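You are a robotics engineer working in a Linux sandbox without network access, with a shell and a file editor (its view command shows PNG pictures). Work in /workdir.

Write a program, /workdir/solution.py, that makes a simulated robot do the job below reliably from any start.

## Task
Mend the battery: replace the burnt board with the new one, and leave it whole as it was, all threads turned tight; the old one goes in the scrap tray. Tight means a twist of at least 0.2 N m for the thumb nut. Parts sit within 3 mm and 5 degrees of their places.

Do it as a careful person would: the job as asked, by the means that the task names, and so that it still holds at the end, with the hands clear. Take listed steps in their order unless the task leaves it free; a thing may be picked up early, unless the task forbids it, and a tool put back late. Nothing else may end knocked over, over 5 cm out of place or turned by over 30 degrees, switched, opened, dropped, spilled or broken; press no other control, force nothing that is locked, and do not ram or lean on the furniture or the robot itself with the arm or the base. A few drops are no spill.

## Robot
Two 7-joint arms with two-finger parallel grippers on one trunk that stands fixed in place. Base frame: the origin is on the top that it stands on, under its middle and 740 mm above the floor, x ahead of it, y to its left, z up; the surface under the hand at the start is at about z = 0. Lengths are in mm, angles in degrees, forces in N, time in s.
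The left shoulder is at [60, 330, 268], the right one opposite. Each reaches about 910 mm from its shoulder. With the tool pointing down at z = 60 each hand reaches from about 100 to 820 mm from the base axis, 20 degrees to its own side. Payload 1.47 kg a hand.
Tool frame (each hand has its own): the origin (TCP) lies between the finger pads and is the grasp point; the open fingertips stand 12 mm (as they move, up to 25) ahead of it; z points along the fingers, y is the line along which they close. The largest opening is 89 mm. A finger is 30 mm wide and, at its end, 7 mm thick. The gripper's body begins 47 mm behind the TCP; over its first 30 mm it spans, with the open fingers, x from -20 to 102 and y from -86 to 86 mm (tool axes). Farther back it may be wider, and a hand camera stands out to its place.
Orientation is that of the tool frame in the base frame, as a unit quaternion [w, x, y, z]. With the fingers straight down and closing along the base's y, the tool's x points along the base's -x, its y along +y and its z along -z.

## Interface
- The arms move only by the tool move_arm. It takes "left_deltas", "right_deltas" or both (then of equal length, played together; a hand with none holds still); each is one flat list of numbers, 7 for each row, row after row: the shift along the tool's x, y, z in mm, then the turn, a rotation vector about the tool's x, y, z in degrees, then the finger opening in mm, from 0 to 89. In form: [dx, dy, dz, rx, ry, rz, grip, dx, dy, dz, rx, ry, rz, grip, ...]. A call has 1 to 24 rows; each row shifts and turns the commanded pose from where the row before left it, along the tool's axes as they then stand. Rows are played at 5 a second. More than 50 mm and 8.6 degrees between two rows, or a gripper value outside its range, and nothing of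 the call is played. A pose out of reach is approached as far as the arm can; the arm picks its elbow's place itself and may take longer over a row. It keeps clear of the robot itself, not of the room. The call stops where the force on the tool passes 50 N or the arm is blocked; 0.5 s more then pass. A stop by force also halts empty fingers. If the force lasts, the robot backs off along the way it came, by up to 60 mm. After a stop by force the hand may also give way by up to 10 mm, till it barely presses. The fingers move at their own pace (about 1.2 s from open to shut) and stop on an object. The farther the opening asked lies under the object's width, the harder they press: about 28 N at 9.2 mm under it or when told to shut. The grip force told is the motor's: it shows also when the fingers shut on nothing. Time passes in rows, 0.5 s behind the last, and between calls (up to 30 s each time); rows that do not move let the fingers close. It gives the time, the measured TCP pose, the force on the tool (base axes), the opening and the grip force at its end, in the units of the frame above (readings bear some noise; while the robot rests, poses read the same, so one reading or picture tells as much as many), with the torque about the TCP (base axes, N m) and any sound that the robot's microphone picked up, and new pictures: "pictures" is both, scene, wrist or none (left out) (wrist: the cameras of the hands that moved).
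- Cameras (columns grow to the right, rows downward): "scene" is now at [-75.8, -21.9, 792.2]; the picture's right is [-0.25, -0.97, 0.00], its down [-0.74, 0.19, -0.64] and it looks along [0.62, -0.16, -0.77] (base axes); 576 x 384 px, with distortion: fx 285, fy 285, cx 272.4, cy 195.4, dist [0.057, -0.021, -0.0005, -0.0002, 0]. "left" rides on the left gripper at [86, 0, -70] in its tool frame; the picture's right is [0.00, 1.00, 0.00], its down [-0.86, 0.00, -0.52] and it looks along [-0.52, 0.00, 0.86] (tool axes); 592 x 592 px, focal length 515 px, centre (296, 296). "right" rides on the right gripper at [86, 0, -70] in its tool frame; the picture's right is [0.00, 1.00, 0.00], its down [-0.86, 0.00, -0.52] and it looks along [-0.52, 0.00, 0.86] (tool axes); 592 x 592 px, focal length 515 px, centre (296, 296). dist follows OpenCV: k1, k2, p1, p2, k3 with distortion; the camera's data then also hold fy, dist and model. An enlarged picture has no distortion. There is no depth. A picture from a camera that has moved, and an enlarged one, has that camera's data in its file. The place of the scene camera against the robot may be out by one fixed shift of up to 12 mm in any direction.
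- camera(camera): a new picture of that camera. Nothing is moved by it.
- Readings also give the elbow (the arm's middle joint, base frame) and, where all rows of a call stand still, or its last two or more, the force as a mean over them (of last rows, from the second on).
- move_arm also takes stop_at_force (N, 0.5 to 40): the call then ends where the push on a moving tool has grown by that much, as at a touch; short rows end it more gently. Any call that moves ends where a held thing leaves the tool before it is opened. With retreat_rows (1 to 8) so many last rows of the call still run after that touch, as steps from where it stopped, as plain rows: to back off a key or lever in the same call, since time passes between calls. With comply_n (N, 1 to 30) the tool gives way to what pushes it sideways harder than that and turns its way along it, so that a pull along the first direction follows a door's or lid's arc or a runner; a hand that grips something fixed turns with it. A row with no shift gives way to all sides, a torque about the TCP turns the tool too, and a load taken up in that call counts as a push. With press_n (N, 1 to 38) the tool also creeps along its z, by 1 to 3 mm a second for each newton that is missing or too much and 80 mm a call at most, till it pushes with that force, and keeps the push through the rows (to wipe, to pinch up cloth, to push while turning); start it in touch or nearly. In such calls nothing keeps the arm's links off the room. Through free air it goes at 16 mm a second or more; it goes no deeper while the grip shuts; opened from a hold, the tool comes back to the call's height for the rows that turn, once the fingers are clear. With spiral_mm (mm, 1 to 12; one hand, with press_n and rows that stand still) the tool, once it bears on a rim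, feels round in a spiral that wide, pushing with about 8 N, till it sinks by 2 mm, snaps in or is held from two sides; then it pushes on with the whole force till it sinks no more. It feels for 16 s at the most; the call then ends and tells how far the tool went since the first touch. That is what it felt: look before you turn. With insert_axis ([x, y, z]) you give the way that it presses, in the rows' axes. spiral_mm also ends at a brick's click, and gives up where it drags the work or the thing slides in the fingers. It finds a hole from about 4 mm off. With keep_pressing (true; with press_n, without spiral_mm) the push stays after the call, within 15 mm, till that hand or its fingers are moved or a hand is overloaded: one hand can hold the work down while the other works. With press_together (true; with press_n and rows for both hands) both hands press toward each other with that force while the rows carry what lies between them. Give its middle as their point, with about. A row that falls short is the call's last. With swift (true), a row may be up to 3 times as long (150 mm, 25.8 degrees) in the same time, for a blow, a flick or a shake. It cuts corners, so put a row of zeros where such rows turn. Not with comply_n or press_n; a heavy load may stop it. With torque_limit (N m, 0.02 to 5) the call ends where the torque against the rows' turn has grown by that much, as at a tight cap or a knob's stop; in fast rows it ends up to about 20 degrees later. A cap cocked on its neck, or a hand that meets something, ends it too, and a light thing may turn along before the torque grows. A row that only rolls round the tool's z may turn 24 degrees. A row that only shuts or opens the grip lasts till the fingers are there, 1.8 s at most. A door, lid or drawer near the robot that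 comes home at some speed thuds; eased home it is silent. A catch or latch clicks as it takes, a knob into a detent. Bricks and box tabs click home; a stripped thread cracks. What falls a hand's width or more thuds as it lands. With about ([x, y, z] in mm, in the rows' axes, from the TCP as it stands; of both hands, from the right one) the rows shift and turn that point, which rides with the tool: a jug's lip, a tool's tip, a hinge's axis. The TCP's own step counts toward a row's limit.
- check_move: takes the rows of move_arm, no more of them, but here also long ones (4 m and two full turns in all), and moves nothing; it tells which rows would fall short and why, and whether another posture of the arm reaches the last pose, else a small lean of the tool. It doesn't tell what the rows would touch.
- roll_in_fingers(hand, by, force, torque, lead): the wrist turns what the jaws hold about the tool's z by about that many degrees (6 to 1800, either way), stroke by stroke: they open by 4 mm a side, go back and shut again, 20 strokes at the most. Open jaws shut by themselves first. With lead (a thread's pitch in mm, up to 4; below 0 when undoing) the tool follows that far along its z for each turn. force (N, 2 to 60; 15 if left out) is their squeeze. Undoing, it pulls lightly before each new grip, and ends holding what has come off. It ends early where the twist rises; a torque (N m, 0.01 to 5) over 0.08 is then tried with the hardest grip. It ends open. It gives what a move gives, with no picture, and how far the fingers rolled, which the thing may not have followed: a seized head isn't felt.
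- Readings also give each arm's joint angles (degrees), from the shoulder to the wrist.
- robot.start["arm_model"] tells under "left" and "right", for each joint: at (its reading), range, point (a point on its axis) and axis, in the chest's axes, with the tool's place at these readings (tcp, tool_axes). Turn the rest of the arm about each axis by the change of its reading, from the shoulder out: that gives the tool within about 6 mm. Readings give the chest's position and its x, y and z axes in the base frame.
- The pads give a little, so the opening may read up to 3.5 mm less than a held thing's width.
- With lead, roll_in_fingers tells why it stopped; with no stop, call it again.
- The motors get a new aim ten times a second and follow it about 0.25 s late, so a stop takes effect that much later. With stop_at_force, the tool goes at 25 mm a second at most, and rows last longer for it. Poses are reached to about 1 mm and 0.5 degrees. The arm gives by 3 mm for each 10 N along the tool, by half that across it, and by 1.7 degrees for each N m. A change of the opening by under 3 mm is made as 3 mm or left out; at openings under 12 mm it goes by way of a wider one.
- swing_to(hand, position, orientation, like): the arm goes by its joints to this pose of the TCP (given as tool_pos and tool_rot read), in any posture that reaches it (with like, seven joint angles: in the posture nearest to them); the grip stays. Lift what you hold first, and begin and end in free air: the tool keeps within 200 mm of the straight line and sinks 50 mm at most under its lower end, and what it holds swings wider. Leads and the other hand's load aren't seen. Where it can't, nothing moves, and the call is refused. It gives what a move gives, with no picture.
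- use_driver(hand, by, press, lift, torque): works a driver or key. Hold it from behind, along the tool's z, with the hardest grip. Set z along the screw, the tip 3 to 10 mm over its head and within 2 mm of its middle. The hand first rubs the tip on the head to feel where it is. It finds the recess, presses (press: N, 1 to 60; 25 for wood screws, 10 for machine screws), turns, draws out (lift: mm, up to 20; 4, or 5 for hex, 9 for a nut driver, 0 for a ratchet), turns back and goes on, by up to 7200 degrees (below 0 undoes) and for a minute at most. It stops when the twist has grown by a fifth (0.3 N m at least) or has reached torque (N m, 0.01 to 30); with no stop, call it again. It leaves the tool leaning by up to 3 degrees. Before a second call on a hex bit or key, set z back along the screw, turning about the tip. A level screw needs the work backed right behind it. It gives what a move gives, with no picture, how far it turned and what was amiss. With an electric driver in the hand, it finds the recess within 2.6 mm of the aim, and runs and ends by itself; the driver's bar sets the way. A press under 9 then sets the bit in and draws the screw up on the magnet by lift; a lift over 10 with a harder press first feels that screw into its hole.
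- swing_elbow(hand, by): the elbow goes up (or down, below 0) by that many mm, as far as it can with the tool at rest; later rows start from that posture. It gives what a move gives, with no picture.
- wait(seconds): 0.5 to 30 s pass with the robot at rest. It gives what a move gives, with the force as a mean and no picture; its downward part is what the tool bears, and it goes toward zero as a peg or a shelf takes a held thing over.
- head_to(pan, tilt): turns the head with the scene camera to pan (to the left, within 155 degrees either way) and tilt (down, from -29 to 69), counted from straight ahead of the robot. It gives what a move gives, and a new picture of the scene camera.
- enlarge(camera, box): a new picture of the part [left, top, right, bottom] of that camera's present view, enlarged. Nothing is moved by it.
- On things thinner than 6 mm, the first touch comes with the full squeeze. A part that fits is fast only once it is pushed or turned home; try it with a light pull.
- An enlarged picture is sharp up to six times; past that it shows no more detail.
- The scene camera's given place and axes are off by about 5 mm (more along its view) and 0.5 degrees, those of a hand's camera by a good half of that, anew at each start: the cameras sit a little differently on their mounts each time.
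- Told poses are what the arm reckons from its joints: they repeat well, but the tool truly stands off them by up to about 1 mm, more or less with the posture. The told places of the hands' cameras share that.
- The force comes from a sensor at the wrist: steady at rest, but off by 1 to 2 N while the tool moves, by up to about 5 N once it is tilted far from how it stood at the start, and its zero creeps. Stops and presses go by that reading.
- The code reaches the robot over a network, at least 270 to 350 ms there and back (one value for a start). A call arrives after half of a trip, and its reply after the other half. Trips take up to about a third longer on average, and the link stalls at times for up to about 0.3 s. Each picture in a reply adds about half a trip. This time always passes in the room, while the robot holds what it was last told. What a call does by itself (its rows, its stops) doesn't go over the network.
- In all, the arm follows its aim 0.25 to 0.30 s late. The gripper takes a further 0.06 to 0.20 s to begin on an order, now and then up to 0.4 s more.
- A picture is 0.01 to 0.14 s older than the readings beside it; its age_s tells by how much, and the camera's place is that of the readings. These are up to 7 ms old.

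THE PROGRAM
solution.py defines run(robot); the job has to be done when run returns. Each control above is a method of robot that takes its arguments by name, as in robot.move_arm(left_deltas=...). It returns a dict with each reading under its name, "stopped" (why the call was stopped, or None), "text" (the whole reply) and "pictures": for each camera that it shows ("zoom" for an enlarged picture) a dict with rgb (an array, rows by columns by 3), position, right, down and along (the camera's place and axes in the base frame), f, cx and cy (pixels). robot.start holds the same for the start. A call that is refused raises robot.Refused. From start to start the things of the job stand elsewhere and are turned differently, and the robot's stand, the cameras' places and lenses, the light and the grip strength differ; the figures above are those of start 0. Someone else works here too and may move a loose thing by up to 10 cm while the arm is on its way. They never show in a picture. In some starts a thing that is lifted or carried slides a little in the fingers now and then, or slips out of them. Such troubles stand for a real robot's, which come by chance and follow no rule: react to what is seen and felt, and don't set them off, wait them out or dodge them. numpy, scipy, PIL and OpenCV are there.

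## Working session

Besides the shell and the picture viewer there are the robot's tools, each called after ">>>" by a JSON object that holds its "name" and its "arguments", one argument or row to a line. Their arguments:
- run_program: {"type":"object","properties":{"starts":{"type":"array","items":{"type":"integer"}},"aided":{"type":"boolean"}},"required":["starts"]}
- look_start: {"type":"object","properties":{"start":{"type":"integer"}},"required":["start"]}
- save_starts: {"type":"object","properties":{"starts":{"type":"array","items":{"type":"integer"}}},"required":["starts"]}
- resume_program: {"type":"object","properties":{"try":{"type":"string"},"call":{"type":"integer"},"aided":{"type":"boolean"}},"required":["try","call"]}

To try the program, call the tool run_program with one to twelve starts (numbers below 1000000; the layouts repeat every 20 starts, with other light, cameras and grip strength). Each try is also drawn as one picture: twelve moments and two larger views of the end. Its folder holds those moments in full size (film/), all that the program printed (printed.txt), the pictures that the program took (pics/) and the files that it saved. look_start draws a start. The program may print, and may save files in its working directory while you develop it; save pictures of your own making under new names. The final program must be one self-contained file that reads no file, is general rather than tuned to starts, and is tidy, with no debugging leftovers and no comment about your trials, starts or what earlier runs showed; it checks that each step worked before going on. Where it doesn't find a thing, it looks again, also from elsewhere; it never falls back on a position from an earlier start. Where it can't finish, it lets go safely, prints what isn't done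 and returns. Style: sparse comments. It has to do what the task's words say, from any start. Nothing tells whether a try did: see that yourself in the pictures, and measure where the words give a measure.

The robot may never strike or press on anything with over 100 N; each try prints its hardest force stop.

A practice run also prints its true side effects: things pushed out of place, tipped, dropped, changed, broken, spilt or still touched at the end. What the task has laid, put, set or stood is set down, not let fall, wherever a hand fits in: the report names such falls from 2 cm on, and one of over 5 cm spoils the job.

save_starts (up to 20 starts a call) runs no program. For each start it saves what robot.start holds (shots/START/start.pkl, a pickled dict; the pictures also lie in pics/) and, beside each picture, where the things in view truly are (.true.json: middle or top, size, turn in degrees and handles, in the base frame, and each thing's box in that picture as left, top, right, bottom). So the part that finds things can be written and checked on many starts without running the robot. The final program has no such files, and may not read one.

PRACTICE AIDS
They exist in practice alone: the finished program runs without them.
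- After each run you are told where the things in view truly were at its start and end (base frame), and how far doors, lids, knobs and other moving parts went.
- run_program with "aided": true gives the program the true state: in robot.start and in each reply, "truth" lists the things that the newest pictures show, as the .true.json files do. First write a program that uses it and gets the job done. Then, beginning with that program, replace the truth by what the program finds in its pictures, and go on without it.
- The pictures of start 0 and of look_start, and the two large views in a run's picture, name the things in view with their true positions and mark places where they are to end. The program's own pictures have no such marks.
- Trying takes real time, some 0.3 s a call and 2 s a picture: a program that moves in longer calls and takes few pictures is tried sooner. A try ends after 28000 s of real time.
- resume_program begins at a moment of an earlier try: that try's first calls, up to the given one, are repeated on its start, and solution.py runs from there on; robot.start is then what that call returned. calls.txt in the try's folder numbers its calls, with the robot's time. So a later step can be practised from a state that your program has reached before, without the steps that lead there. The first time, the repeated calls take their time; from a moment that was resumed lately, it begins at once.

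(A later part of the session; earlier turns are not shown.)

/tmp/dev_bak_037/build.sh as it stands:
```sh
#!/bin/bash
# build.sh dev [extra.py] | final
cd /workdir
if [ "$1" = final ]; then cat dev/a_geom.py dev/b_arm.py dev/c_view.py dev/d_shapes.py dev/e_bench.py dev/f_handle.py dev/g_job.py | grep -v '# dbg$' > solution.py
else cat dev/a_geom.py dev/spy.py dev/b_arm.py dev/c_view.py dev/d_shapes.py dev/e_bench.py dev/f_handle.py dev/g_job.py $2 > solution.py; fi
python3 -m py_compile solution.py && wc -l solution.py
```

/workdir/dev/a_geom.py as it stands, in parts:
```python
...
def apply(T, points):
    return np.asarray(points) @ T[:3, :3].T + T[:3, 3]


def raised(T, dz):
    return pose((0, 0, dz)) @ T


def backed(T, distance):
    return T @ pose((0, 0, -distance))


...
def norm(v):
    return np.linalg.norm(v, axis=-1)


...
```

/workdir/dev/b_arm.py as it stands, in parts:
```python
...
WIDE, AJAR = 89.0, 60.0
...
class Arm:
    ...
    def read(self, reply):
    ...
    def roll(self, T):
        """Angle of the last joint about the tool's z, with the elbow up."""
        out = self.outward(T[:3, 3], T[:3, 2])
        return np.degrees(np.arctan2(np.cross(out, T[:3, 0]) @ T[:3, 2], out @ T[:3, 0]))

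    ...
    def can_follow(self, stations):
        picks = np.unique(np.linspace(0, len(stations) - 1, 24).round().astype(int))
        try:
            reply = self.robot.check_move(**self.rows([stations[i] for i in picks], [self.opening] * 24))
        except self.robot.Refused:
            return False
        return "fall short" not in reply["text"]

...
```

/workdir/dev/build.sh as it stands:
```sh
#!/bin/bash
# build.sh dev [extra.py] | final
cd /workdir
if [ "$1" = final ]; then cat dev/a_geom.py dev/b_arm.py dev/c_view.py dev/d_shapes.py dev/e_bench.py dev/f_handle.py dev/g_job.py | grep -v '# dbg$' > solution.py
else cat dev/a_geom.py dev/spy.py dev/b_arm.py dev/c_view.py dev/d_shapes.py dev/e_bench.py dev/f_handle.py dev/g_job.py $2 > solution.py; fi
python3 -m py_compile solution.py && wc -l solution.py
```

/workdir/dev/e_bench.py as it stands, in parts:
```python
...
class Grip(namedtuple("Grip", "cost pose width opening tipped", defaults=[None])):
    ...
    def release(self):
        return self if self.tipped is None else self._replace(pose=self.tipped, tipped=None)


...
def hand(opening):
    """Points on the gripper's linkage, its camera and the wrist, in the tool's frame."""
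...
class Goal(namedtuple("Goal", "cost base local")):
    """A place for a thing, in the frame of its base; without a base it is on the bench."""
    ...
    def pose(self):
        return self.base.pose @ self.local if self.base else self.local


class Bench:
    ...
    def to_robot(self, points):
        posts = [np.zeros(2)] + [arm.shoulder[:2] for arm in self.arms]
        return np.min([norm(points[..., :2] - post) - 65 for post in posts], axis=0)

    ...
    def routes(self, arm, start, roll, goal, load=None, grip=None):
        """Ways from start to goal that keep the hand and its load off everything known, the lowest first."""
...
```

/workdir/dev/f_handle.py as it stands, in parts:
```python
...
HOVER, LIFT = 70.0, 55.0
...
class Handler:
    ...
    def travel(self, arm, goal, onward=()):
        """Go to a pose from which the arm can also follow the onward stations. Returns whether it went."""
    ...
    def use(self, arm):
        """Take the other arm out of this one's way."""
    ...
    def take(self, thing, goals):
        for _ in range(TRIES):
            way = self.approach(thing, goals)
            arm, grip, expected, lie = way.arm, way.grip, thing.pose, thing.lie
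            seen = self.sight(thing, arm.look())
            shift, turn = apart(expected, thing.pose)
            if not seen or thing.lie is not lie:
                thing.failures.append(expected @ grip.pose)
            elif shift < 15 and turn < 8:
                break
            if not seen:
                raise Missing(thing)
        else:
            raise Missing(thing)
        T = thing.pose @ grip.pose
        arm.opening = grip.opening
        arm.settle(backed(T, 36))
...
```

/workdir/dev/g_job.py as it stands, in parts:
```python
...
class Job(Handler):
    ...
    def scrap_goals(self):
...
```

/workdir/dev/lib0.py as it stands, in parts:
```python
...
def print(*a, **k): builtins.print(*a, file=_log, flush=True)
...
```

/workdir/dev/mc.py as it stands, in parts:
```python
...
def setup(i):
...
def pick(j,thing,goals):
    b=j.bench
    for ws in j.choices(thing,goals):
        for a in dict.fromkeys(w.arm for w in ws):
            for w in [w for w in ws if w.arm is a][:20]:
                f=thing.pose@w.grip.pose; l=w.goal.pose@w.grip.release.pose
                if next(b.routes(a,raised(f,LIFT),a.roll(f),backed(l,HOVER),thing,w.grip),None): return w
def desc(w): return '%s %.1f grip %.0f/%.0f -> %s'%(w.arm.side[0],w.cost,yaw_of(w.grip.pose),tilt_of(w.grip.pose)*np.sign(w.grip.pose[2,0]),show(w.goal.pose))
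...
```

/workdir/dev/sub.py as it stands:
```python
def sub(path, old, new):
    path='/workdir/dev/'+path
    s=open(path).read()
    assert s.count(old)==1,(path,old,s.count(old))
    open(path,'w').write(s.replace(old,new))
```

```bash
cd /workdir; grep -a "spot " runs/038_start417/log.txt | head; grep -n "def start_on" -A18 dev/f_handle.py; grep -n "def strain" -A14 dev/e_bench.py; cat dev/mc.py | head -80; cat tmp/t.py | head -60
```

```text
   spot pack 0.81 (251.3 -138.0 0.0|-91.3 0.0)
   spot leaflet 0.91 (452.0 -120.0 0.0|-94.1 0.0)
   spot scrap tray 0.13 (676.0 -608.0 0.0|168.1 0.0)
   spot new board 0.91 (194.7 221.0 0.0|25.5 0.0)
   spot scrap tray 0.35 (164.0 -472.0 0.0|76.4 0.0)
   spot scrap tray 0.98 (164.0 -480.0 0.0|76.4 0.0)
287:    def start_on(self, thing, way):
288-        arm, first, last = way.arm, thing.pose @ way.grip.pose, way.goal.pose @ way.grip.release.pose
289-        carried = next(self.bench.routes(arm, raised(first, LIFT), arm.roll(first), backed(last, HOVER),
290-                                         thing, way.grip), None)
291-        log("   way", thing.name, arm.side, "%.1f" % way.cost, "grip %.0f/%.0f" % (yaw_of(way.grip.pose), tilt_of(way.grip.pose) * np.sign(way.grip.pose[2, 0])), show(way.goal.pose), "rolls %.0f %.0f stretch %.0f %.0f" % (arm.roll(first), arm.roll(last), arm.stretch(first), arm.stretch(last)), "z", carried and int(carried[1][2, 3]))  # dbg
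292-        if carried is None:
293-            return False
294-        self.use(arm)
295-        arm.opening = AJAR
296-        return self.travel(arm, backed(first, HOVER), [first] + carried + [last])
297-
298-    # ---- taking and setting down
299-
300-    def take(self, thing, goals):
301-        for _ in range(TRIES):
302-            way = self.approach(thing, goals)
303-            arm, grip, expected, lie = way.arm, way.grip, thing.pose, thing.lie
304-            seen = self.sight(thing, arm.look())
305-            shift, turn = apart(expected, thing.pose)
235:    def strain(self, arm, T, thing=None, opening=AJAR):
236-        """How awkward a tool pose is for the arm; infinite where it is out of the question."""
237-        stretch, roll = arm.stretch(T), abs(arm.roll(T))
238-        if not REACH[0] < stretch < REACH[1] or roll > 168:
239-            return np.inf
240-        body = apply(T, hand(opening))
241-        room = self.room(body, thing)
242-        to_mast = norm(np.linspace(arm.shoulder, backed(T, WRIST_BACK)[:3, 3], 20)[:, :2]).min()
243-        if room < 3 or to_mast < 70:
244-            return np.inf
245-        return (max(0, 190 - stretch, stretch - 610) + max(0, roll - 130) + 2 * max(0, 25 - room)
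246-                + max(0, 30 - self.to_robot(body).min()) + max(0, 130 - to_mast)) / 15
247-
248-    def cramp(self, thing, grip):
249-        """How likely the open fingers are to land on something next to the thing."""
"""offline planner Monte-Carlo for dropped nuts"""
import sys,pickle,os,time
os.chdir('/workdir/tmp'); exec(compile(open('/workdir/solution.py').read(),'/workdir/solution.py','exec'))
sys.path.insert(0,'/workdir/dev'); from table import truth
log=lambda *a: None
def setup(i):
    class R:
        start=pickle.load(open(f'/workdir/shots/{i}/start.pkl','rb')); Refused=KeyError
    j=Job(R); b=j.bench; th=truth(i)
    th.setdefault('new board',dict(centre=(170,464),yaw=20)); th.setdefault('scrap tray',dict(centre=(250,-420),yaw=-90)); th.setdefault('leaflet',dict(centre=(730,205),yaw=0))
    for t,n in ((b.pack,'scooter pack'),(b.tray,'scrap tray'),(b.new,'new board'),(b.leaflet,'leaflet')): t.pose=flat(*th[n]['centre'][:2],0,th[n]['yaw'])
    p=R.start['pictures']; b.map([View(p[a.side],a) for a in j.arms]+[View(p['scene'])]); j.lay_out_pack()
    b.back=470
    loc=apply(inv(b.pack.pose),GROUND); b.free|=(b.to_things(GROUND)>10)&(b.to_robot(GROUND)>0)&(norm(loc)<380)&(loc[...,1]>-330)&(loc[...,1]<200)
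    j.workers=[a for a in j.arms if b.to_back(a.shoulder)>ELBOW_ROOM] or j.arms
    for t in b.things: t.fitters=j.workers
    st=np.array([[j.stud_strain(a,x) for x in STUDS_X] for a in j.workers]); j.active=j.workers[int(np.argmin(st.sum(1)))]
    return j,b
def pick(j,thing,goals):
    b=j.bench
    for ws in j.choices(thing,goals):
        for a in dict.fromkeys(w.arm for w in ws):
            for w in [w for w in ws if w.arm is a][:20]:
                f=thing.pose@w.grip.pose; l=w.goal.pose@w.grip.release.pose
                if next(b.routes(a,raised(f,LIFT),a.roll(f),backed(l,HOVER),thing,w.grip),None): return w
def desc(w): return '%s %.1f grip %.0f/%.0f -> %s'%(w.arm.side[0],w.cost,yaw_of(w.grip.pose),tilt_of(w.grip.pose)*np.sign(w.grip.pose[2,0]),show(w.goal.pose))
if __name__=='__main__':
    j,b=setup(7); nut=b.nuts[0]; nut.adopt(flat(337.2,104.4,0,90.6),nut.lies[2]); j.active=j.arms[0]
    sp=b.spots(nut); print(len(sp),sorted({tuple(s.pose[:2,3].astype(int).tolist()) for s in sp}))
    for a in j.arms:
        for g in nut.lie.grips:
            T=nut.pose@g.pose
            print(a.side,show(T),'eff %.1f cramp %.1f roll %.0f str %.0f room %.0f'%(j.effort(a,nut,g,nut.pose),b.cramp(nut,g),a.roll(T),a.stretch(T),b.room(apply(T,hand(36.)),nut)),[round(c,1) for c,_ in j.ranked(a,nut,g.release,sp,2)])
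    print(desc(pick(j,nut,sp)))
import sys; sys.path.insert(0,'/workdir/dev')
from mc import *
from multiprocessing import Pool
def one(i):
    j,b=setup(i); rng=np.random.default_rng(i); out=[]; act=j.active; stats=[]
    nut=b.nuts[0]; t0=time.time()
    for k in range(int(sys.argv[1])):
        j.active=act; j.lay_out_pack(); nut.lie=nut.lies[0]; nut.failures=[]
        while 1:
            p=apply(b.pack.pose,(rng.uniform(-200,220),rng.uniform(-190,190),0))
            if b.to_things(p+3*Z,nut)>14 and b.to_robot(p)>25 and b.to_things(p+20*Z,nut)>14: break
        lie=k%3; nut.adopt(flat(*p,rng.uniform(-180,180)),nut.lies[lie]); x=STUDS_X[k%2]
        goals=[Goal(0,b.pack,flat(x,0,THREAD_START,yaw)) for yaw in range(0,360,30)]
        nut.fitters=[min(j.workers,key=lambda a:j.stud_strain(a,x))]
        steps=[]; first=show(nut.pose)
        for n in range(7):
            w=pick(j,nut,goals)
            if not w: steps.append('NOWAY'); break
            steps.append(desc(w)); j.active=w.arm
            if w.goals is goals: break
            if w.grip.tipped is not None:
                T=w.goal.pose@w.grip.tipped@inv(w.grip.pose)
                if nut.lie is nut.lies[2]: nut.adopt(w.goal.pose,nut.lies[0])
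                else: nut.adopt(flat(*w.goal.pose[:3,3],np.degrees(np.arctan2(-T[1,2],-T[0,2]))),nut.lies[2])
            else: nut.adopt(w.goal.pose,nut.lie)
        else: steps.append('LOOP')
        stats.append((lie,len(steps),steps[-1] in('NOWAY','LOOP')))
        if stats[-1][2]: out.append('  S%d lie %d %s loc %s rob %.0f: %s'%(i,lie,first,apply(inv(b.pack.pose),p)[:2].round(),b.to_robot(p),' ; '.join(steps)))
    s=np.array(stats,float)
    return 'S%d fails %d/%d steps %s %.0fs\n'%(i,s[:,2].sum(),len(s),[round(float(s[s[:,0]==l,1].mean()),1) for l in range(3)],time.time()-t0)+'\n'.join(out)
if __name__=='__main__':
    with Pool(4) as p:
        for r in p.imap(one,map(int,sys.argv[2:])): print(r.rstrip())
```

```bash
cd /workdir; cat > tmp/t2.py <<'EOF'
import sys; sys.path.insert(0,'/workdir/dev')
from mc import *
from multiprocessing import Pool
def one(i):
    j,b=setup(i); out=[]
    b.hatch.pose=None
    for n in b.nuts: n.pose=None
    w=pick(j,b.old,j.scrap_goals()); out.append('old '+desc(w)); j.active=w.arm; b.old.pose=w.goal.pose
    goals=[Goal(0,b.pack,j.seat)]
    for k in range(3):
        w=pick(j,b.new,goals)
        if not w: out.append('NOWAY'); break
        T=b.new.pose@w.grip.pose; other=[a for a in j.arms if a is not w.arm][0]
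        out.append('new '+desc(w)+' twin %.0f'%norm(apply(T,hand(25.))-other.shoulder).min()); j.active=w.arm
        if w.goals is goals: break
        b.new.pose=w.goal.pose
    return 'S%d '%i+' | '.join(out)
if __name__=='__main__':
    with Pool(4) as p:
        for r in p.imap(one,range(20)): print(r)
EOF
python3 tmp/t2.py > /tmp/before.txt; cd dev; cat > _w.py <<'EOF'
from sub import sub
sub('e_bench.py', '''        if room < 3 or to_mast < 70:
            return np.inf
        return (max(0, 190 - stretch, stretch - 610) + max(0, roll - 130) + 2 * max(0, 25 - room)
                + max(0, 30 - self.to_robot(body).min()) + max(0, 130 - to_mast)) / 15
''', '''        if room < 3 or to_mast < 70:
            return np.inf
        to_other = min(norm(body - other.shoulder).min() for other in self.arms if other is not arm)
        return (max(0, 190 - stretch, stretch - 610) + max(0, roll - 130) + 2 * max(0, 25 - room)
                + max(0, 30 - self.to_robot(body).min()) + max(0, 130 - to_mast) + 3 * max(0, 115 - to_other)) / 15
''')
s=open('f_handle.py').read()
a=s.index('    def start_on(self'); b=s.index('    # ---- taking and setting down')
dbg=[l for l in s[a:b].split('\n') if l.endswith('# dbg')][0]
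s=s[:a]+'''    def course(self, thing, way):
        """The stations from the grasp to the goal, or None."""
        arm, first, last = way.arm, thing.pose @ way.grip.pose, way.goal.pose @ way.grip.release.pose
        lifted = raised(first, LIFT)
        carried = next(self.bench.routes(arm, lifted, arm.roll(first), backed(last, HOVER), thing, way.grip), None)
'''+dbg+'''
        return carried and [first, lifted, *carried, last]

    def start_on(self, thing, way):
        course = self.course(thing, way)
        if not course:
            return False
        self.use(way.arm)
        way.arm.opening = AJAR
        return self.travel(way.arm, backed(course[0], HOVER), course)

'''+s[b:]
open('f_handle.py','w').write(s)
sub('f_handle.py', '''            if not seen or thing.lie is not lie:
                thing.failures.append(expected @ grip.pose)
''', '''            course = seen and thing.lie is lie and self.course(thing, way)
            if not course or not arm.can_follow(course):
                thing.failures.append(expected @ grip.pose)
''')
EOF
python3 _w.py; rm _w.py; cd ..; dev/build.sh dev; python3 tmp/t2.py > /tmp/after.txt; cat /tmp/before.txt | cut -c1-260; echo; diff /tmp/before.txt /tmp/after.txt | grep '^>' | cut -c1-260
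```

```text
1729 solution.py
S0 old r 5.8 grip 0/35 -> (873.0 -109.0 4.0|27.0 0.0) | new r 0.0 grip 0/0 -> (570.0 -40.0 50.0|0.0 0.0) twin 585
S1 old l 2.1 grip 0/0 -> (226.0 -312.0 4.0|-69.0 0.0) | new r 1.7 grip 180/0 -> (160.0 -20.0 50.0|-90.0 0.0) twin 169
S2 old r 1.0 grip 180/0 -> (327.0 -346.0 4.0|-123.0 0.0) | new r 2.9 grip -90/0 -> (260.0 -70.0 50.0|-90.0 0.0) twin 91
S3 old l 1.1 grip 0/15 -> (223.0 -388.0 4.0|-104.0 0.0) | new r 1.9 grip 0/0 -> (260.0 -70.0 50.0|-90.0 0.0) twin 124
S4 old l 0.0 grip 0/0 -> (268.0 -262.0 4.0|-79.0 0.0) | new l 7.6 grip 90/-25 -> (260.0 -20.0 50.0|-90.0 0.0) twin 389
S5 old r 7.2 grip 0/35 -> (861.9 -118.7 4.0|-9.0 0.0) | new r 0.0 grip 0/0 -> (570.0 -40.0 50.0|0.0 0.0) twin 436
S6 old l 0.0 grip 180/0 -> (250.0 99.0 4.0|-146.0 0.0) | new l 5.4 grip -90/35 -> (530.0 40.0 50.0|180.0 0.0) twin 694
S7 old l 1.9 grip 0/15 -> (214.0 -356.0 4.0|-96.0 0.0) | new r 1.4 grip 0/0 -> (260.0 -120.0 50.0|-90.0 0.0) twin 186
S8 old l 0.0 grip 0/0 -> (252.0 -303.0 4.0|-108.0 0.0) | new l 0.7 grip 0/0 -> (260.0 -70.0 50.0|-90.0 0.0) twin 519
S9 old r 2.2 grip 0/25 -> (806.0 -163.0 4.0|32.0 0.0) | new r 2.7 grip 180/0 -> (570.0 -40.0 50.0|0.0 0.0) twin 479
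S10 old r 6.2 grip 0/35 -> (856.3 -110.9 4.0|-4.0 0.0) | new r 1.4 grip 180/0 -> (570.0 -40.0 50.0|0.0 0.0) twin 379
S11 old r 0.5 grip 180/0 -> (164.0 -11.0 4.0|-116.0 0.0) | new l 4.7 grip 180/25 -> (260.0 230.0 50.0|-90.0 0.0) twin 755
S12 old l 1.4 grip 0/15 -> (204.0 -313.0 4.0|-110.0 0.0) | new l 5.7 grip -90/35 -> (260.0 -70.0 50.0|-90.0 0.0) twin 392
S13 old l 0.0 grip 0/0 -> (272.0 -278.0 4.0|-69.0 0.0) | new r 1.0 grip 180/0 -> (260.0 30.0 50.0|-90.0 0.0) twin 139
S14 old l 0.0 grip 0/0 -> (250.0 -250.0 4.0|-82.0 0.0) | new r 3.9 grip -90/0 -> (260.0 30.0 50.0|-90.0 0.0) twin 86
S15 old l 0.5 grip 0/0 -> (260.0 -329.0 4.0|-99.0 0.0) | new r 3.0 grip 180/0 -> (260.0 -70.0 50.0|-90.0 0.0) twin 107
S16 old r 4.5 grip 0/25 -> (818.0 -111.6 4.0|-1.0 0.0) | new r 1.4 grip 180/0 -> (570.0 -40.0 50.0|0.0 0.0) twin 659
S17 old l 2.2 grip 0/25 -> (250.0 -420.0 4.0|-90.0 0.0) | new r 1.1 grip 0/0 -> (260.0 -170.0 50.0|-90.0 0.0) twin 138
S18 old r 0.0 grip 180/0 -> (152.0 -72.0 4.0|-86.0 0.0) | new l 4.5 grip 180/-15 -> (260.0 130.0 50.0|-90.0 0.0) twin 755
S19 old l 0.0 grip 0/0 -> (262.0 -259.0 4.0|-123.0 0.0) | new r 1.0 grip 180/0 -> (260.0 30.0 50.0|-90.0 0.0) twin 140

> S2 old r 1.0 grip 180/0 -> (327.0 -346.0 4.0|-123.0 0.0) | new r 3.9 grip -90/-15 -> (260.0 -70.0 50.0|-90.0 0.0) twin 146
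> S12 old l 1.7 grip 0/0 -> (218.5 -302.3 4.0|-110.0 0.0) | new l 5.7 grip -90/35 -> (260.0 -70.0 50.0|-90.0 0.0) twin 392
> S14 old l 0.0 grip 0/0 -> (250.0 -250.0 4.0|-82.0 0.0) | new r 4.9 grip -90/-15 -> (260.0 30.0 50.0|-90.0 0.0) twin 145
> S15 old l 0.5 grip 0/0 -> (260.0 -329.0 4.0|-99.0 0.0) | new r 3.4 grip 180/-15 -> (260.0 -70.0 50.0|-90.0 0.0) twin 131
```

>>> {"name": "run_program", "arguments": {
  "starts": [402,314,315,302,301,307,310,313,318,334,322,332],
  "aided": true
}}

```text
start 402: the program ran to its end; ended at 808 s after 379 calls; force stops 0; side effects: none; picture: runs/039_start402/film.png
truly, at the start (base frame, mm): new board middle [170.0, 247.0, 8.0], turned 87.0 degrees; service hatch middle [260.0, -70.0, 79.0], turned -90.0 degrees; thumb nut middle [260.0, 0.0, 79.0], turned -90.0 degrees; thumb nut middle [260.0, -140.0, 79.0], turned -90.0 degrees; scrap top [327.0, -346.0, 4.0], turned -123.0 degrees; leaflet middle [555.0, -210.0, 133.0], turned -84.0 degrees; scrap tray middle [327.0, -346.0, 15.0], turned -123.0 degrees; scooter pack middle [260.0, -40.0, 44.0], turned -90.0 degrees
truly, at the end (base frame, mm): service hatch middle [260.0, -70.0, 78.0], turned -90.0 degrees; thumb nut middle [261.0, 0.0, 79.0], turned 35.0 degrees; thumb nut middle [261.0, -140.0, 79.0], turned -78.0 degrees; burnt board middle [326.0, -348.0, 12.0], turned 57.0 degrees; scrap top [327.0, -346.0, 4.0], turned -123.0 degrees; scooter pack middle [261.0, -40.0, 44.0], turned -90.0 degrees; leaflet middle [555.0, -210.0, 133.0], turned -84.0 degrees; scrap tray middle [327.0, -346.0, 15.0], turned -123.0 degrees
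The new board is in, the pack is closed with both nuts tight, and the burnt board is in the tray.

start 314: the program ran to its end; ended at 850 s after 403 calls; force stops 0; side effects: none; picture: runs/039_start314/film.png
truly, at the start (base frame, mm): new board middle [186.0, 286.0, 8.0], turned 72.0 degrees; service hatch middle [260.0, 30.0, 79.0], turned -90.0 degrees; thumb nut middle [260.0, 100.0, 79.0], turned -90.0 degrees; thumb nut middle [260.0, -40.0, 79.0], turned -90.0 degrees; scrap top [250.0, -250.0, 4.0], turned -82.0 degrees; leaflet middle [515.0, -17.0, 133.0], turned -105.0 degrees; scooter pack middle [260.0, 60.0, 44.0], turned -90.0 degrees; scrap tray middle [250.0, -250.0, 15.0], turned -82.0 degrees
truly, at the end (base frame, mm): service hatch middle [260.0, 29.0, 78.0], turned -90.0 degrees; thumb nut middle [259.0, 100.0, 79.0], turned -14.0 degrees; thumb nut middle [259.0, -40.0, 79.0], turned -36.0 degrees; burnt board middle [250.0, -250.0, 12.0], turned -82.0 degrees; scrap top [250.0, -250.0, 4.0], turned -82.0 degrees; scooter pack middle [259.0, 60.0, 44.0], turned -90.0 degrees; leaflet middle [515.0, -17.0, 133.0], turned -105.0 degrees; scrap tray middle [250.0, -250.0, 15.0], turned -82.0 degrees
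The new board is in, the pack is closed with both nuts tight, and the burnt board is in the tray.

start 315: the program ran to its end; ended at 865 s after 440 calls; force stops 0; side effects: none; picture: runs/039_start315/film.png
truly, at the start (base frame, mm): new board middle [157.0, 210.0, 8.0], turned -151.0 degrees; service hatch middle [260.0, -70.0, 79.0], turned -90.0 degrees; thumb nut middle [260.0, 0.0, 79.0], turned -90.0 degrees; thumb nut middle [260.0, -140.0, 79.0], turned -90.0 degrees; scrap top [260.0, -329.0, 4.0], turned -99.0 degrees; leaflet middle [544.0, -130.0, 133.0], turned -84.0 degrees; scooter pack middle [260.0, -40.0, 44.0], turned -90.0 degrees; scrap tray middle [260.0, -329.0, 15.0], turned -99.0 degrees
truly, at the end (base frame, mm): service hatch middle [260.0, -69.0, 78.0], turned -90.0 degrees; thumb nut middle [260.0, 0.0, 79.0], turned -61.0 degrees; thumb nut middle [260.0, -140.0, 79.0], turned -51.0 degrees; burnt board middle [260.0, -323.0, 12.0], turned -98.0 degrees; scrap top [260.0, -329.0, 4.0], turned -99.0 degrees; scooter pack middle [260.0, -40.0, 44.0], turned -90.0 degrees; leaflet middle [544.0, -130.0, 133.0], turned -84.0 degrees; scrap tray middle [260.0, -329.0, 15.0], turned -99.0 degrees
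The new board is in, the pack is closed with both nuts tight, and the burnt board is in the tray.

start 302: the program ran to its end; ended at 812 s after 401 calls; force stops 0; side effects: none; picture: runs/039_start302/film.png
truly, at the start (base frame, mm): new board middle [170.0, 247.0, 8.0], turned 87.0 degrees; service hatch middle [260.0, -70.0, 79.0], turned -90.0 degrees; thumb nut middle [260.0, 0.0, 79.0], turned -90.0 degrees; thumb nut middle [260.0, -140.0, 79.0], turned -90.0 degrees; scrap top [327.0, -346.0, 4.0], turned -123.0 degrees; leaflet middle [555.0, -210.0, 133.0], turned -84.0 degrees; scrap tray middle [327.0, -346.0, 15.0], turned -123.0 degrees; scooter pack middle [260.0, -40.0, 44.0], turned -90.0 degrees
truly, at the end (base frame, mm): service hatch middle [260.0, -71.0, 78.0], turned -90.0 degrees; thumb nut middle [260.0, -1.0, 79.0], turned -58.0 degrees; thumb nut middle [260.0, -141.0, 79.0], turned -78.0 degrees; burnt board middle [332.0, -339.0, 12.0], turned 57.0 degrees; scrap top [327.0, -346.0, 4.0], turned -123.0 degrees; scooter pack middle [260.0, -41.0, 44.0], turned -90.0 degrees; leaflet middle [555.0, -210.0, 133.0], turned -84.0 degrees; scrap tray middle [327.0, -346.0, 15.0], turned -123.0 degrees
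The new board is in, the pack is closed with both nuts tight, and the burnt board is in the tray.

start 301: the program ran to its end; ended at 783 s after 415 calls; force stops 0; side effects: none; picture: runs/039_start301/film.png
truly, at the start (base frame, mm): new board middle [249.0, 224.0, 8.0], turned -23.0 degrees; service hatch middle [160.0, -20.0, 79.0], turned -90.0 degrees; thumb nut middle [160.0, 50.0, 79.0], turned -90.0 degrees; thumb nut middle [160.0, -90.0, 79.0], turned -90.0 degrees; scrap top [226.0, -312.0, 4.0], turned -69.0 degrees; leaflet middle [458.0, 0.0, 133.0], turned -83.0 degrees; scrap tray middle [226.0, -312.0, 15.0], turned -69.0 degrees; scooter pack middle [160.0, 10.0, 44.0], turned -90.0 degrees
truly, at the end (base frame, mm): service hatch middle [161.0, -20.0, 78.0], turned -90.0 degrees; thumb nut middle [161.0, 51.0, 79.0], turned -73.0 degrees; thumb nut middle [161.0, -89.0, 79.0], turned -73.0 degrees; burnt board middle [225.0, -312.0, 12.0], turned -89.0 degrees; scrap top [226.0, -312.0, 4.0], turned -69.0 degrees; scooter pack middle [161.0, 11.0, 44.0], turned -90.0 degrees; leaflet middle [458.0, 0.0, 133.0], turned -83.0 degrees; scrap tray middle [226.0, -312.0, 15.0], turned -69.0 degrees
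The new board is in, the pack is closed with both nuts tight, and the burnt board is in the tray.

start 307: the program ran to its end; ended at 898 s after 472 calls; force stops 0; side effects: none; picture: runs/039_start307/film.png
truly, at the start (base frame, mm): new board middle [197.0, 135.0, 8.0], turned 133.0 degrees; service hatch middle [260.0, -120.0, 79.0], turned -90.0 degrees; thumb nut middle [260.0, -50.0, 79.0], turned -90.0 degrees; thumb nut middle [260.0, -190.0, 79.0], turned -90.0 degrees; leaflet middle [509.0, -139.0, 133.0], turned -82.0 degrees; scrap tray middle [214.0, -356.0, 15.0], turned -96.0 degrees; scooter pack middle [260.0, -90.0, 44.0], turned -90.0 degrees
truly, at the end (base frame, mm): service hatch middle [260.0, -119.0, 78.0], turned -90.0 degrees; thumb nut middle [260.0, -50.0, 79.0], turned -57.0 degrees; thumb nut middle [260.0, -190.0, 79.0], turned -69.0 degrees; burnt board middle [214.0, -356.0, 12.0], turned -96.0 degrees; scrap top [214.0, -356.0, 4.0], turned -96.0 degrees; scooter pack middle [260.0, -90.0, 44.0], turned -90.0 degrees; leaflet middle [509.0, -139.0, 133.0], turned -82.0 degrees; scrap tray middle [214.0, -356.0, 15.0], turned -96.0 degrees
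The new board is in, the pack is closed with both nuts tight, and the burnt board is in the tray.

start 310: the program ran to its end; ended at 759 s after 388 calls; force stops 0; side effects: none; picture: runs/039_start310/film.png
truly, at the start (base frame, mm): new board middle [271.0, -40.0, 8.0], turned -142.0 degrees; service hatch middle [570.0, -40.0, 79.0], turned 0.0 degrees; thumb nut middle [500.0, -40.0, 79.0], turned 0.0 degrees; thumb nut middle [640.0, -40.0, 79.0], turned 0.0 degrees; scrap top [872.0, -102.0, 4.0], turned -4.0 degrees; leaflet middle [563.0, 204.0, 133.0], turned 14.0 degrees; scooter pack middle [540.0, -40.0, 44.0], turned 0.0 degrees
truly, at the end (base frame, mm): new board middle [570.0, -40.0, 58.0], turned 0.0 degrees; service hatch middle [570.0, -41.0, 78.0], turned 0.0 degrees; thumb nut middle [501.0, -40.0, 79.0], turned 5.0 degrees; thumb nut middle [641.0, -40.0, 79.0], turned 26.0 degrees; burnt board middle [856.0, -114.0, 12.0], turned -4.0 degrees; scrap top [872.0, -102.0, 4.0], turned -4.0 degrees; scooter pack middle [541.0, -40.0, 44.0], turned 0.0 degrees; leaflet middle [563.0, 204.0, 133.0], turned 14.0 degrees; scrap tray middle [872.0, -102.0, 15.0], turned -4.0 degrees
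The new board is in, the pack is closed with both nuts tight, and the burnt board is in the tray.

start 313: the program ran to its end; ended at 826 s after 381 calls; force stops 0; side effects: none; picture: runs/039_start313/film.png
truly, at the start (base frame, mm): new board middle [241.0, 285.0, 8.0], turned -114.0 degrees; service hatch middle [260.0, 30.0, 79.0], turned -90.0 degrees; thumb nut middle [260.0, 100.0, 79.0], turned -90.0 degrees; thumb nut middle [260.0, -40.0, 79.0], turned -90.0 degrees; scrap top [272.0, -278.0, 4.0], turned -69.0 degrees; leaflet middle [512.0, -76.0, 133.0], turned -81.0 degrees; scooter pack middle [260.0, 60.0, 44.0], turned -90.0 degrees; scrap tray middle [272.0, -278.0, 15.0], turned -69.0 degrees
truly, at the end (base frame, mm): service hatch middle [260.0, 29.0, 78.0], turned -90.0 degrees; thumb nut middle [259.0, 100.0, 79.0], turned -81.0 degrees; thumb nut middle [259.0, -40.0, 79.0], turned -109.0 degrees; burnt board middle [269.0, -271.0, 12.0], turned -69.0 degrees; scrap top [272.0, -278.0, 4.0], turned -69.0 degrees; scooter pack middle [259.0, 60.0, 44.0], turned -90.0 degrees; leaflet middle [512.0, -76.0, 133.0], turned -81.0 degrees; scrap tray middle [272.0, -278.0, 15.0], turned -69.0 degrees
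The new board is in, the pack is closed with both nuts tight, and the burnt board is in the tray.

start 318: the program ran to its end; ended at 861 s after 453 calls; force stops 0; side effects: none; picture: runs/039_start318/film.png
truly, at the start (base frame, mm): service hatch middle [260.0, 130.0, 79.0], turned -90.0 degrees; thumb nut middle [260.0, 200.0, 79.0], turned -90.0 degrees; thumb nut middle [260.0, 60.0, 79.0], turned -90.0 degrees; scrap top [152.0, -72.0, 4.0], turned -86.0 degrees; leaflet middle [506.0, 106.0, 133.0], turned -91.0 degrees; scooter pack middle [260.0, 160.0, 44.0], turned -90.0 degrees; scrap tray middle [152.0, -72.0, 15.0], turned -86.0 degrees
truly, at the end (base frame, mm): service hatch middle [261.0, 130.0, 78.0], turned -91.0 degrees; thumb nut middle [261.0, 200.0, 79.0], turned -109.0 degrees; thumb nut middle [261.0, 60.0, 79.0], turned -75.0 degrees; burnt board middle [152.0, -74.0, 12.0], turned -86.0 degrees; scrap top [152.0, -72.0, 4.0], turned -86.0 degrees; scooter pack middle [261.0, 160.0, 44.0], turned -90.0 degrees; leaflet middle [506.0, 106.0, 133.0], turned -91.0 degrees; scrap tray middle [152.0, -72.0, 15.0], turned -86.0 degrees
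The new board is in, the pack is closed with both nuts tight, and the burnt board is in the tray.

start 334: the program ran to its end; ended at 851 s after 448 calls; force stops 0; side effects: none; picture: runs/039_start334/film.png
truly, at the start (base frame, mm): new board middle [186.0, 286.0, 8.0], turned 72.0 degrees; service hatch middle [260.0, 30.0, 79.0], turned -90.0 degrees; thumb nut middle [260.0, 100.0, 79.0], turned -90.0 degrees; thumb nut middle [260.0, -40.0, 79.0], turned -90.0 degrees; scrap top [250.0, -250.0, 4.0], turned -82.0 degrees; leaflet middle [515.0, -17.0, 133.0], turned -105.0 degrees; scooter pack middle [260.0, 60.0, 44.0], turned -90.0 degrees; scrap tray middle [250.0, -250.0, 15.0], turned -82.0 degrees
truly, at the end (base frame, mm): service hatch middle [260.0, 29.0, 78.0], turned -90.0 degrees; thumb nut middle [259.0, 99.0, 79.0], turned -13.0 degrees; thumb nut middle [259.0, -41.0, 79.0], turned -125.0 degrees; burnt board middle [251.0, -250.0, 12.0], turned -82.0 degrees; scrap top [250.0, -250.0, 4.0], turned -82.0 degrees; scooter pack middle [259.0, 59.0, 44.0], turned -90.0 degrees; leaflet middle [515.0, -17.0, 133.0], turned -105.0 degrees; scrap tray middle [250.0, -250.0, 15.0], turned -82.0 degrees
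The new board is in, the pack is closed with both nuts tight, and the burnt board is in the tray.

start 322: the program ran to its end; ended at 803 s after 399 calls; force stops 0; side effects: none; picture: runs/039_start322/film.png
truly, at the start (base frame, mm): new board middle [170.0, 247.0, 8.0], turned 87.0 degrees; service hatch middle [260.0, -70.0, 79.0], turned -90.0 degrees; thumb nut middle [260.0, 0.0, 79.0], turned -90.0 degrees; thumb nut middle [260.0, -140.0, 79.0], turned -90.0 degrees; scrap top [327.0, -346.0, 4.0], turned -123.0 degrees; leaflet middle [555.0, -210.0, 133.0], turned -84.0 degrees; scooter pack middle [260.0, -40.0, 44.0], turned -90.0 degrees; scrap tray middle [327.0, -346.0, 15.0], turned -123.0 degrees
truly, at the end (base frame, mm): service hatch middle [259.0, -69.0, 78.0], turned -90.0 degrees; thumb nut middle [259.0, 1.0, 79.0], turned -76.0 degrees; thumb nut middle [259.0, -139.0, 79.0], turned -77.0 degrees; burnt board middle [329.0, -343.0, 12.0], turned 57.0 degrees; scrap top [327.0, -346.0, 4.0], turned -123.0 degrees; scooter pack middle [259.0, -39.0, 44.0], turned -90.0 degrees; leaflet middle [555.0, -210.0, 133.0], turned -84.0 degrees; scrap tray middle [327.0, -346.0, 15.0], turned -123.0 degrees
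The new board is in, the pack is closed with both nuts tight, and the burnt board is in the tray.

start 332: the program ran to its end; ended at 890 s after 524 calls; force stops 0; side effects: none; picture: runs/039_start332/film.png
truly, at the start (base frame, mm): new board middle [49.0, 136.0, 8.0], turned -108.0 degrees; service hatch middle [260.0, -70.0, 79.0], turned -90.0 degrees; thumb nut middle [260.0, 0.0, 79.0], turned -90.0 degrees; thumb nut middle [260.0, -140.0, 79.0], turned -90.0 degrees; scrap top [204.0, -313.0, 4.0], turned -110.0 degrees; leaflet middle [532.0, -201.0, 133.0], turned -85.0 degrees; scooter pack middle [260.0, -40.0, 44.0], turned -90.0 degrees
truly, at the end (base frame, mm): new board middle [49.0, 136.0, 8.0], turned -108.0 degrees; service hatch middle [421.0, 180.0, 11.0], turned -30.0 degrees; thumb nut middle [381.0, 80.0, 8.0], turned 127.0 degrees; thumb nut middle [261.0, 180.0, 8.0], turned -135.0 degrees; burnt board middle [221.0, -298.0, 12.0], turned -110.0 degrees; scrap top [204.0, -313.0, 4.0], turned -110.0 degrees; scrap tray middle [204.0, -313.0, 15.0], turned -110.0 degrees; scooter pack middle [259.0, -41.0, 44.0], turned -90.0 degrees; leaflet middle [532.0, -201.0, 133.0], turned -85.0 degrees
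Stopped: the burnt board doesn't stay in the fingers or doesn't go to its place. Not done: put the burnt board in the scrap tray; fit the new board; fit the hatch; screw a thumb nut on tight; screw a thumb nut on tight; check the closed pack.
```

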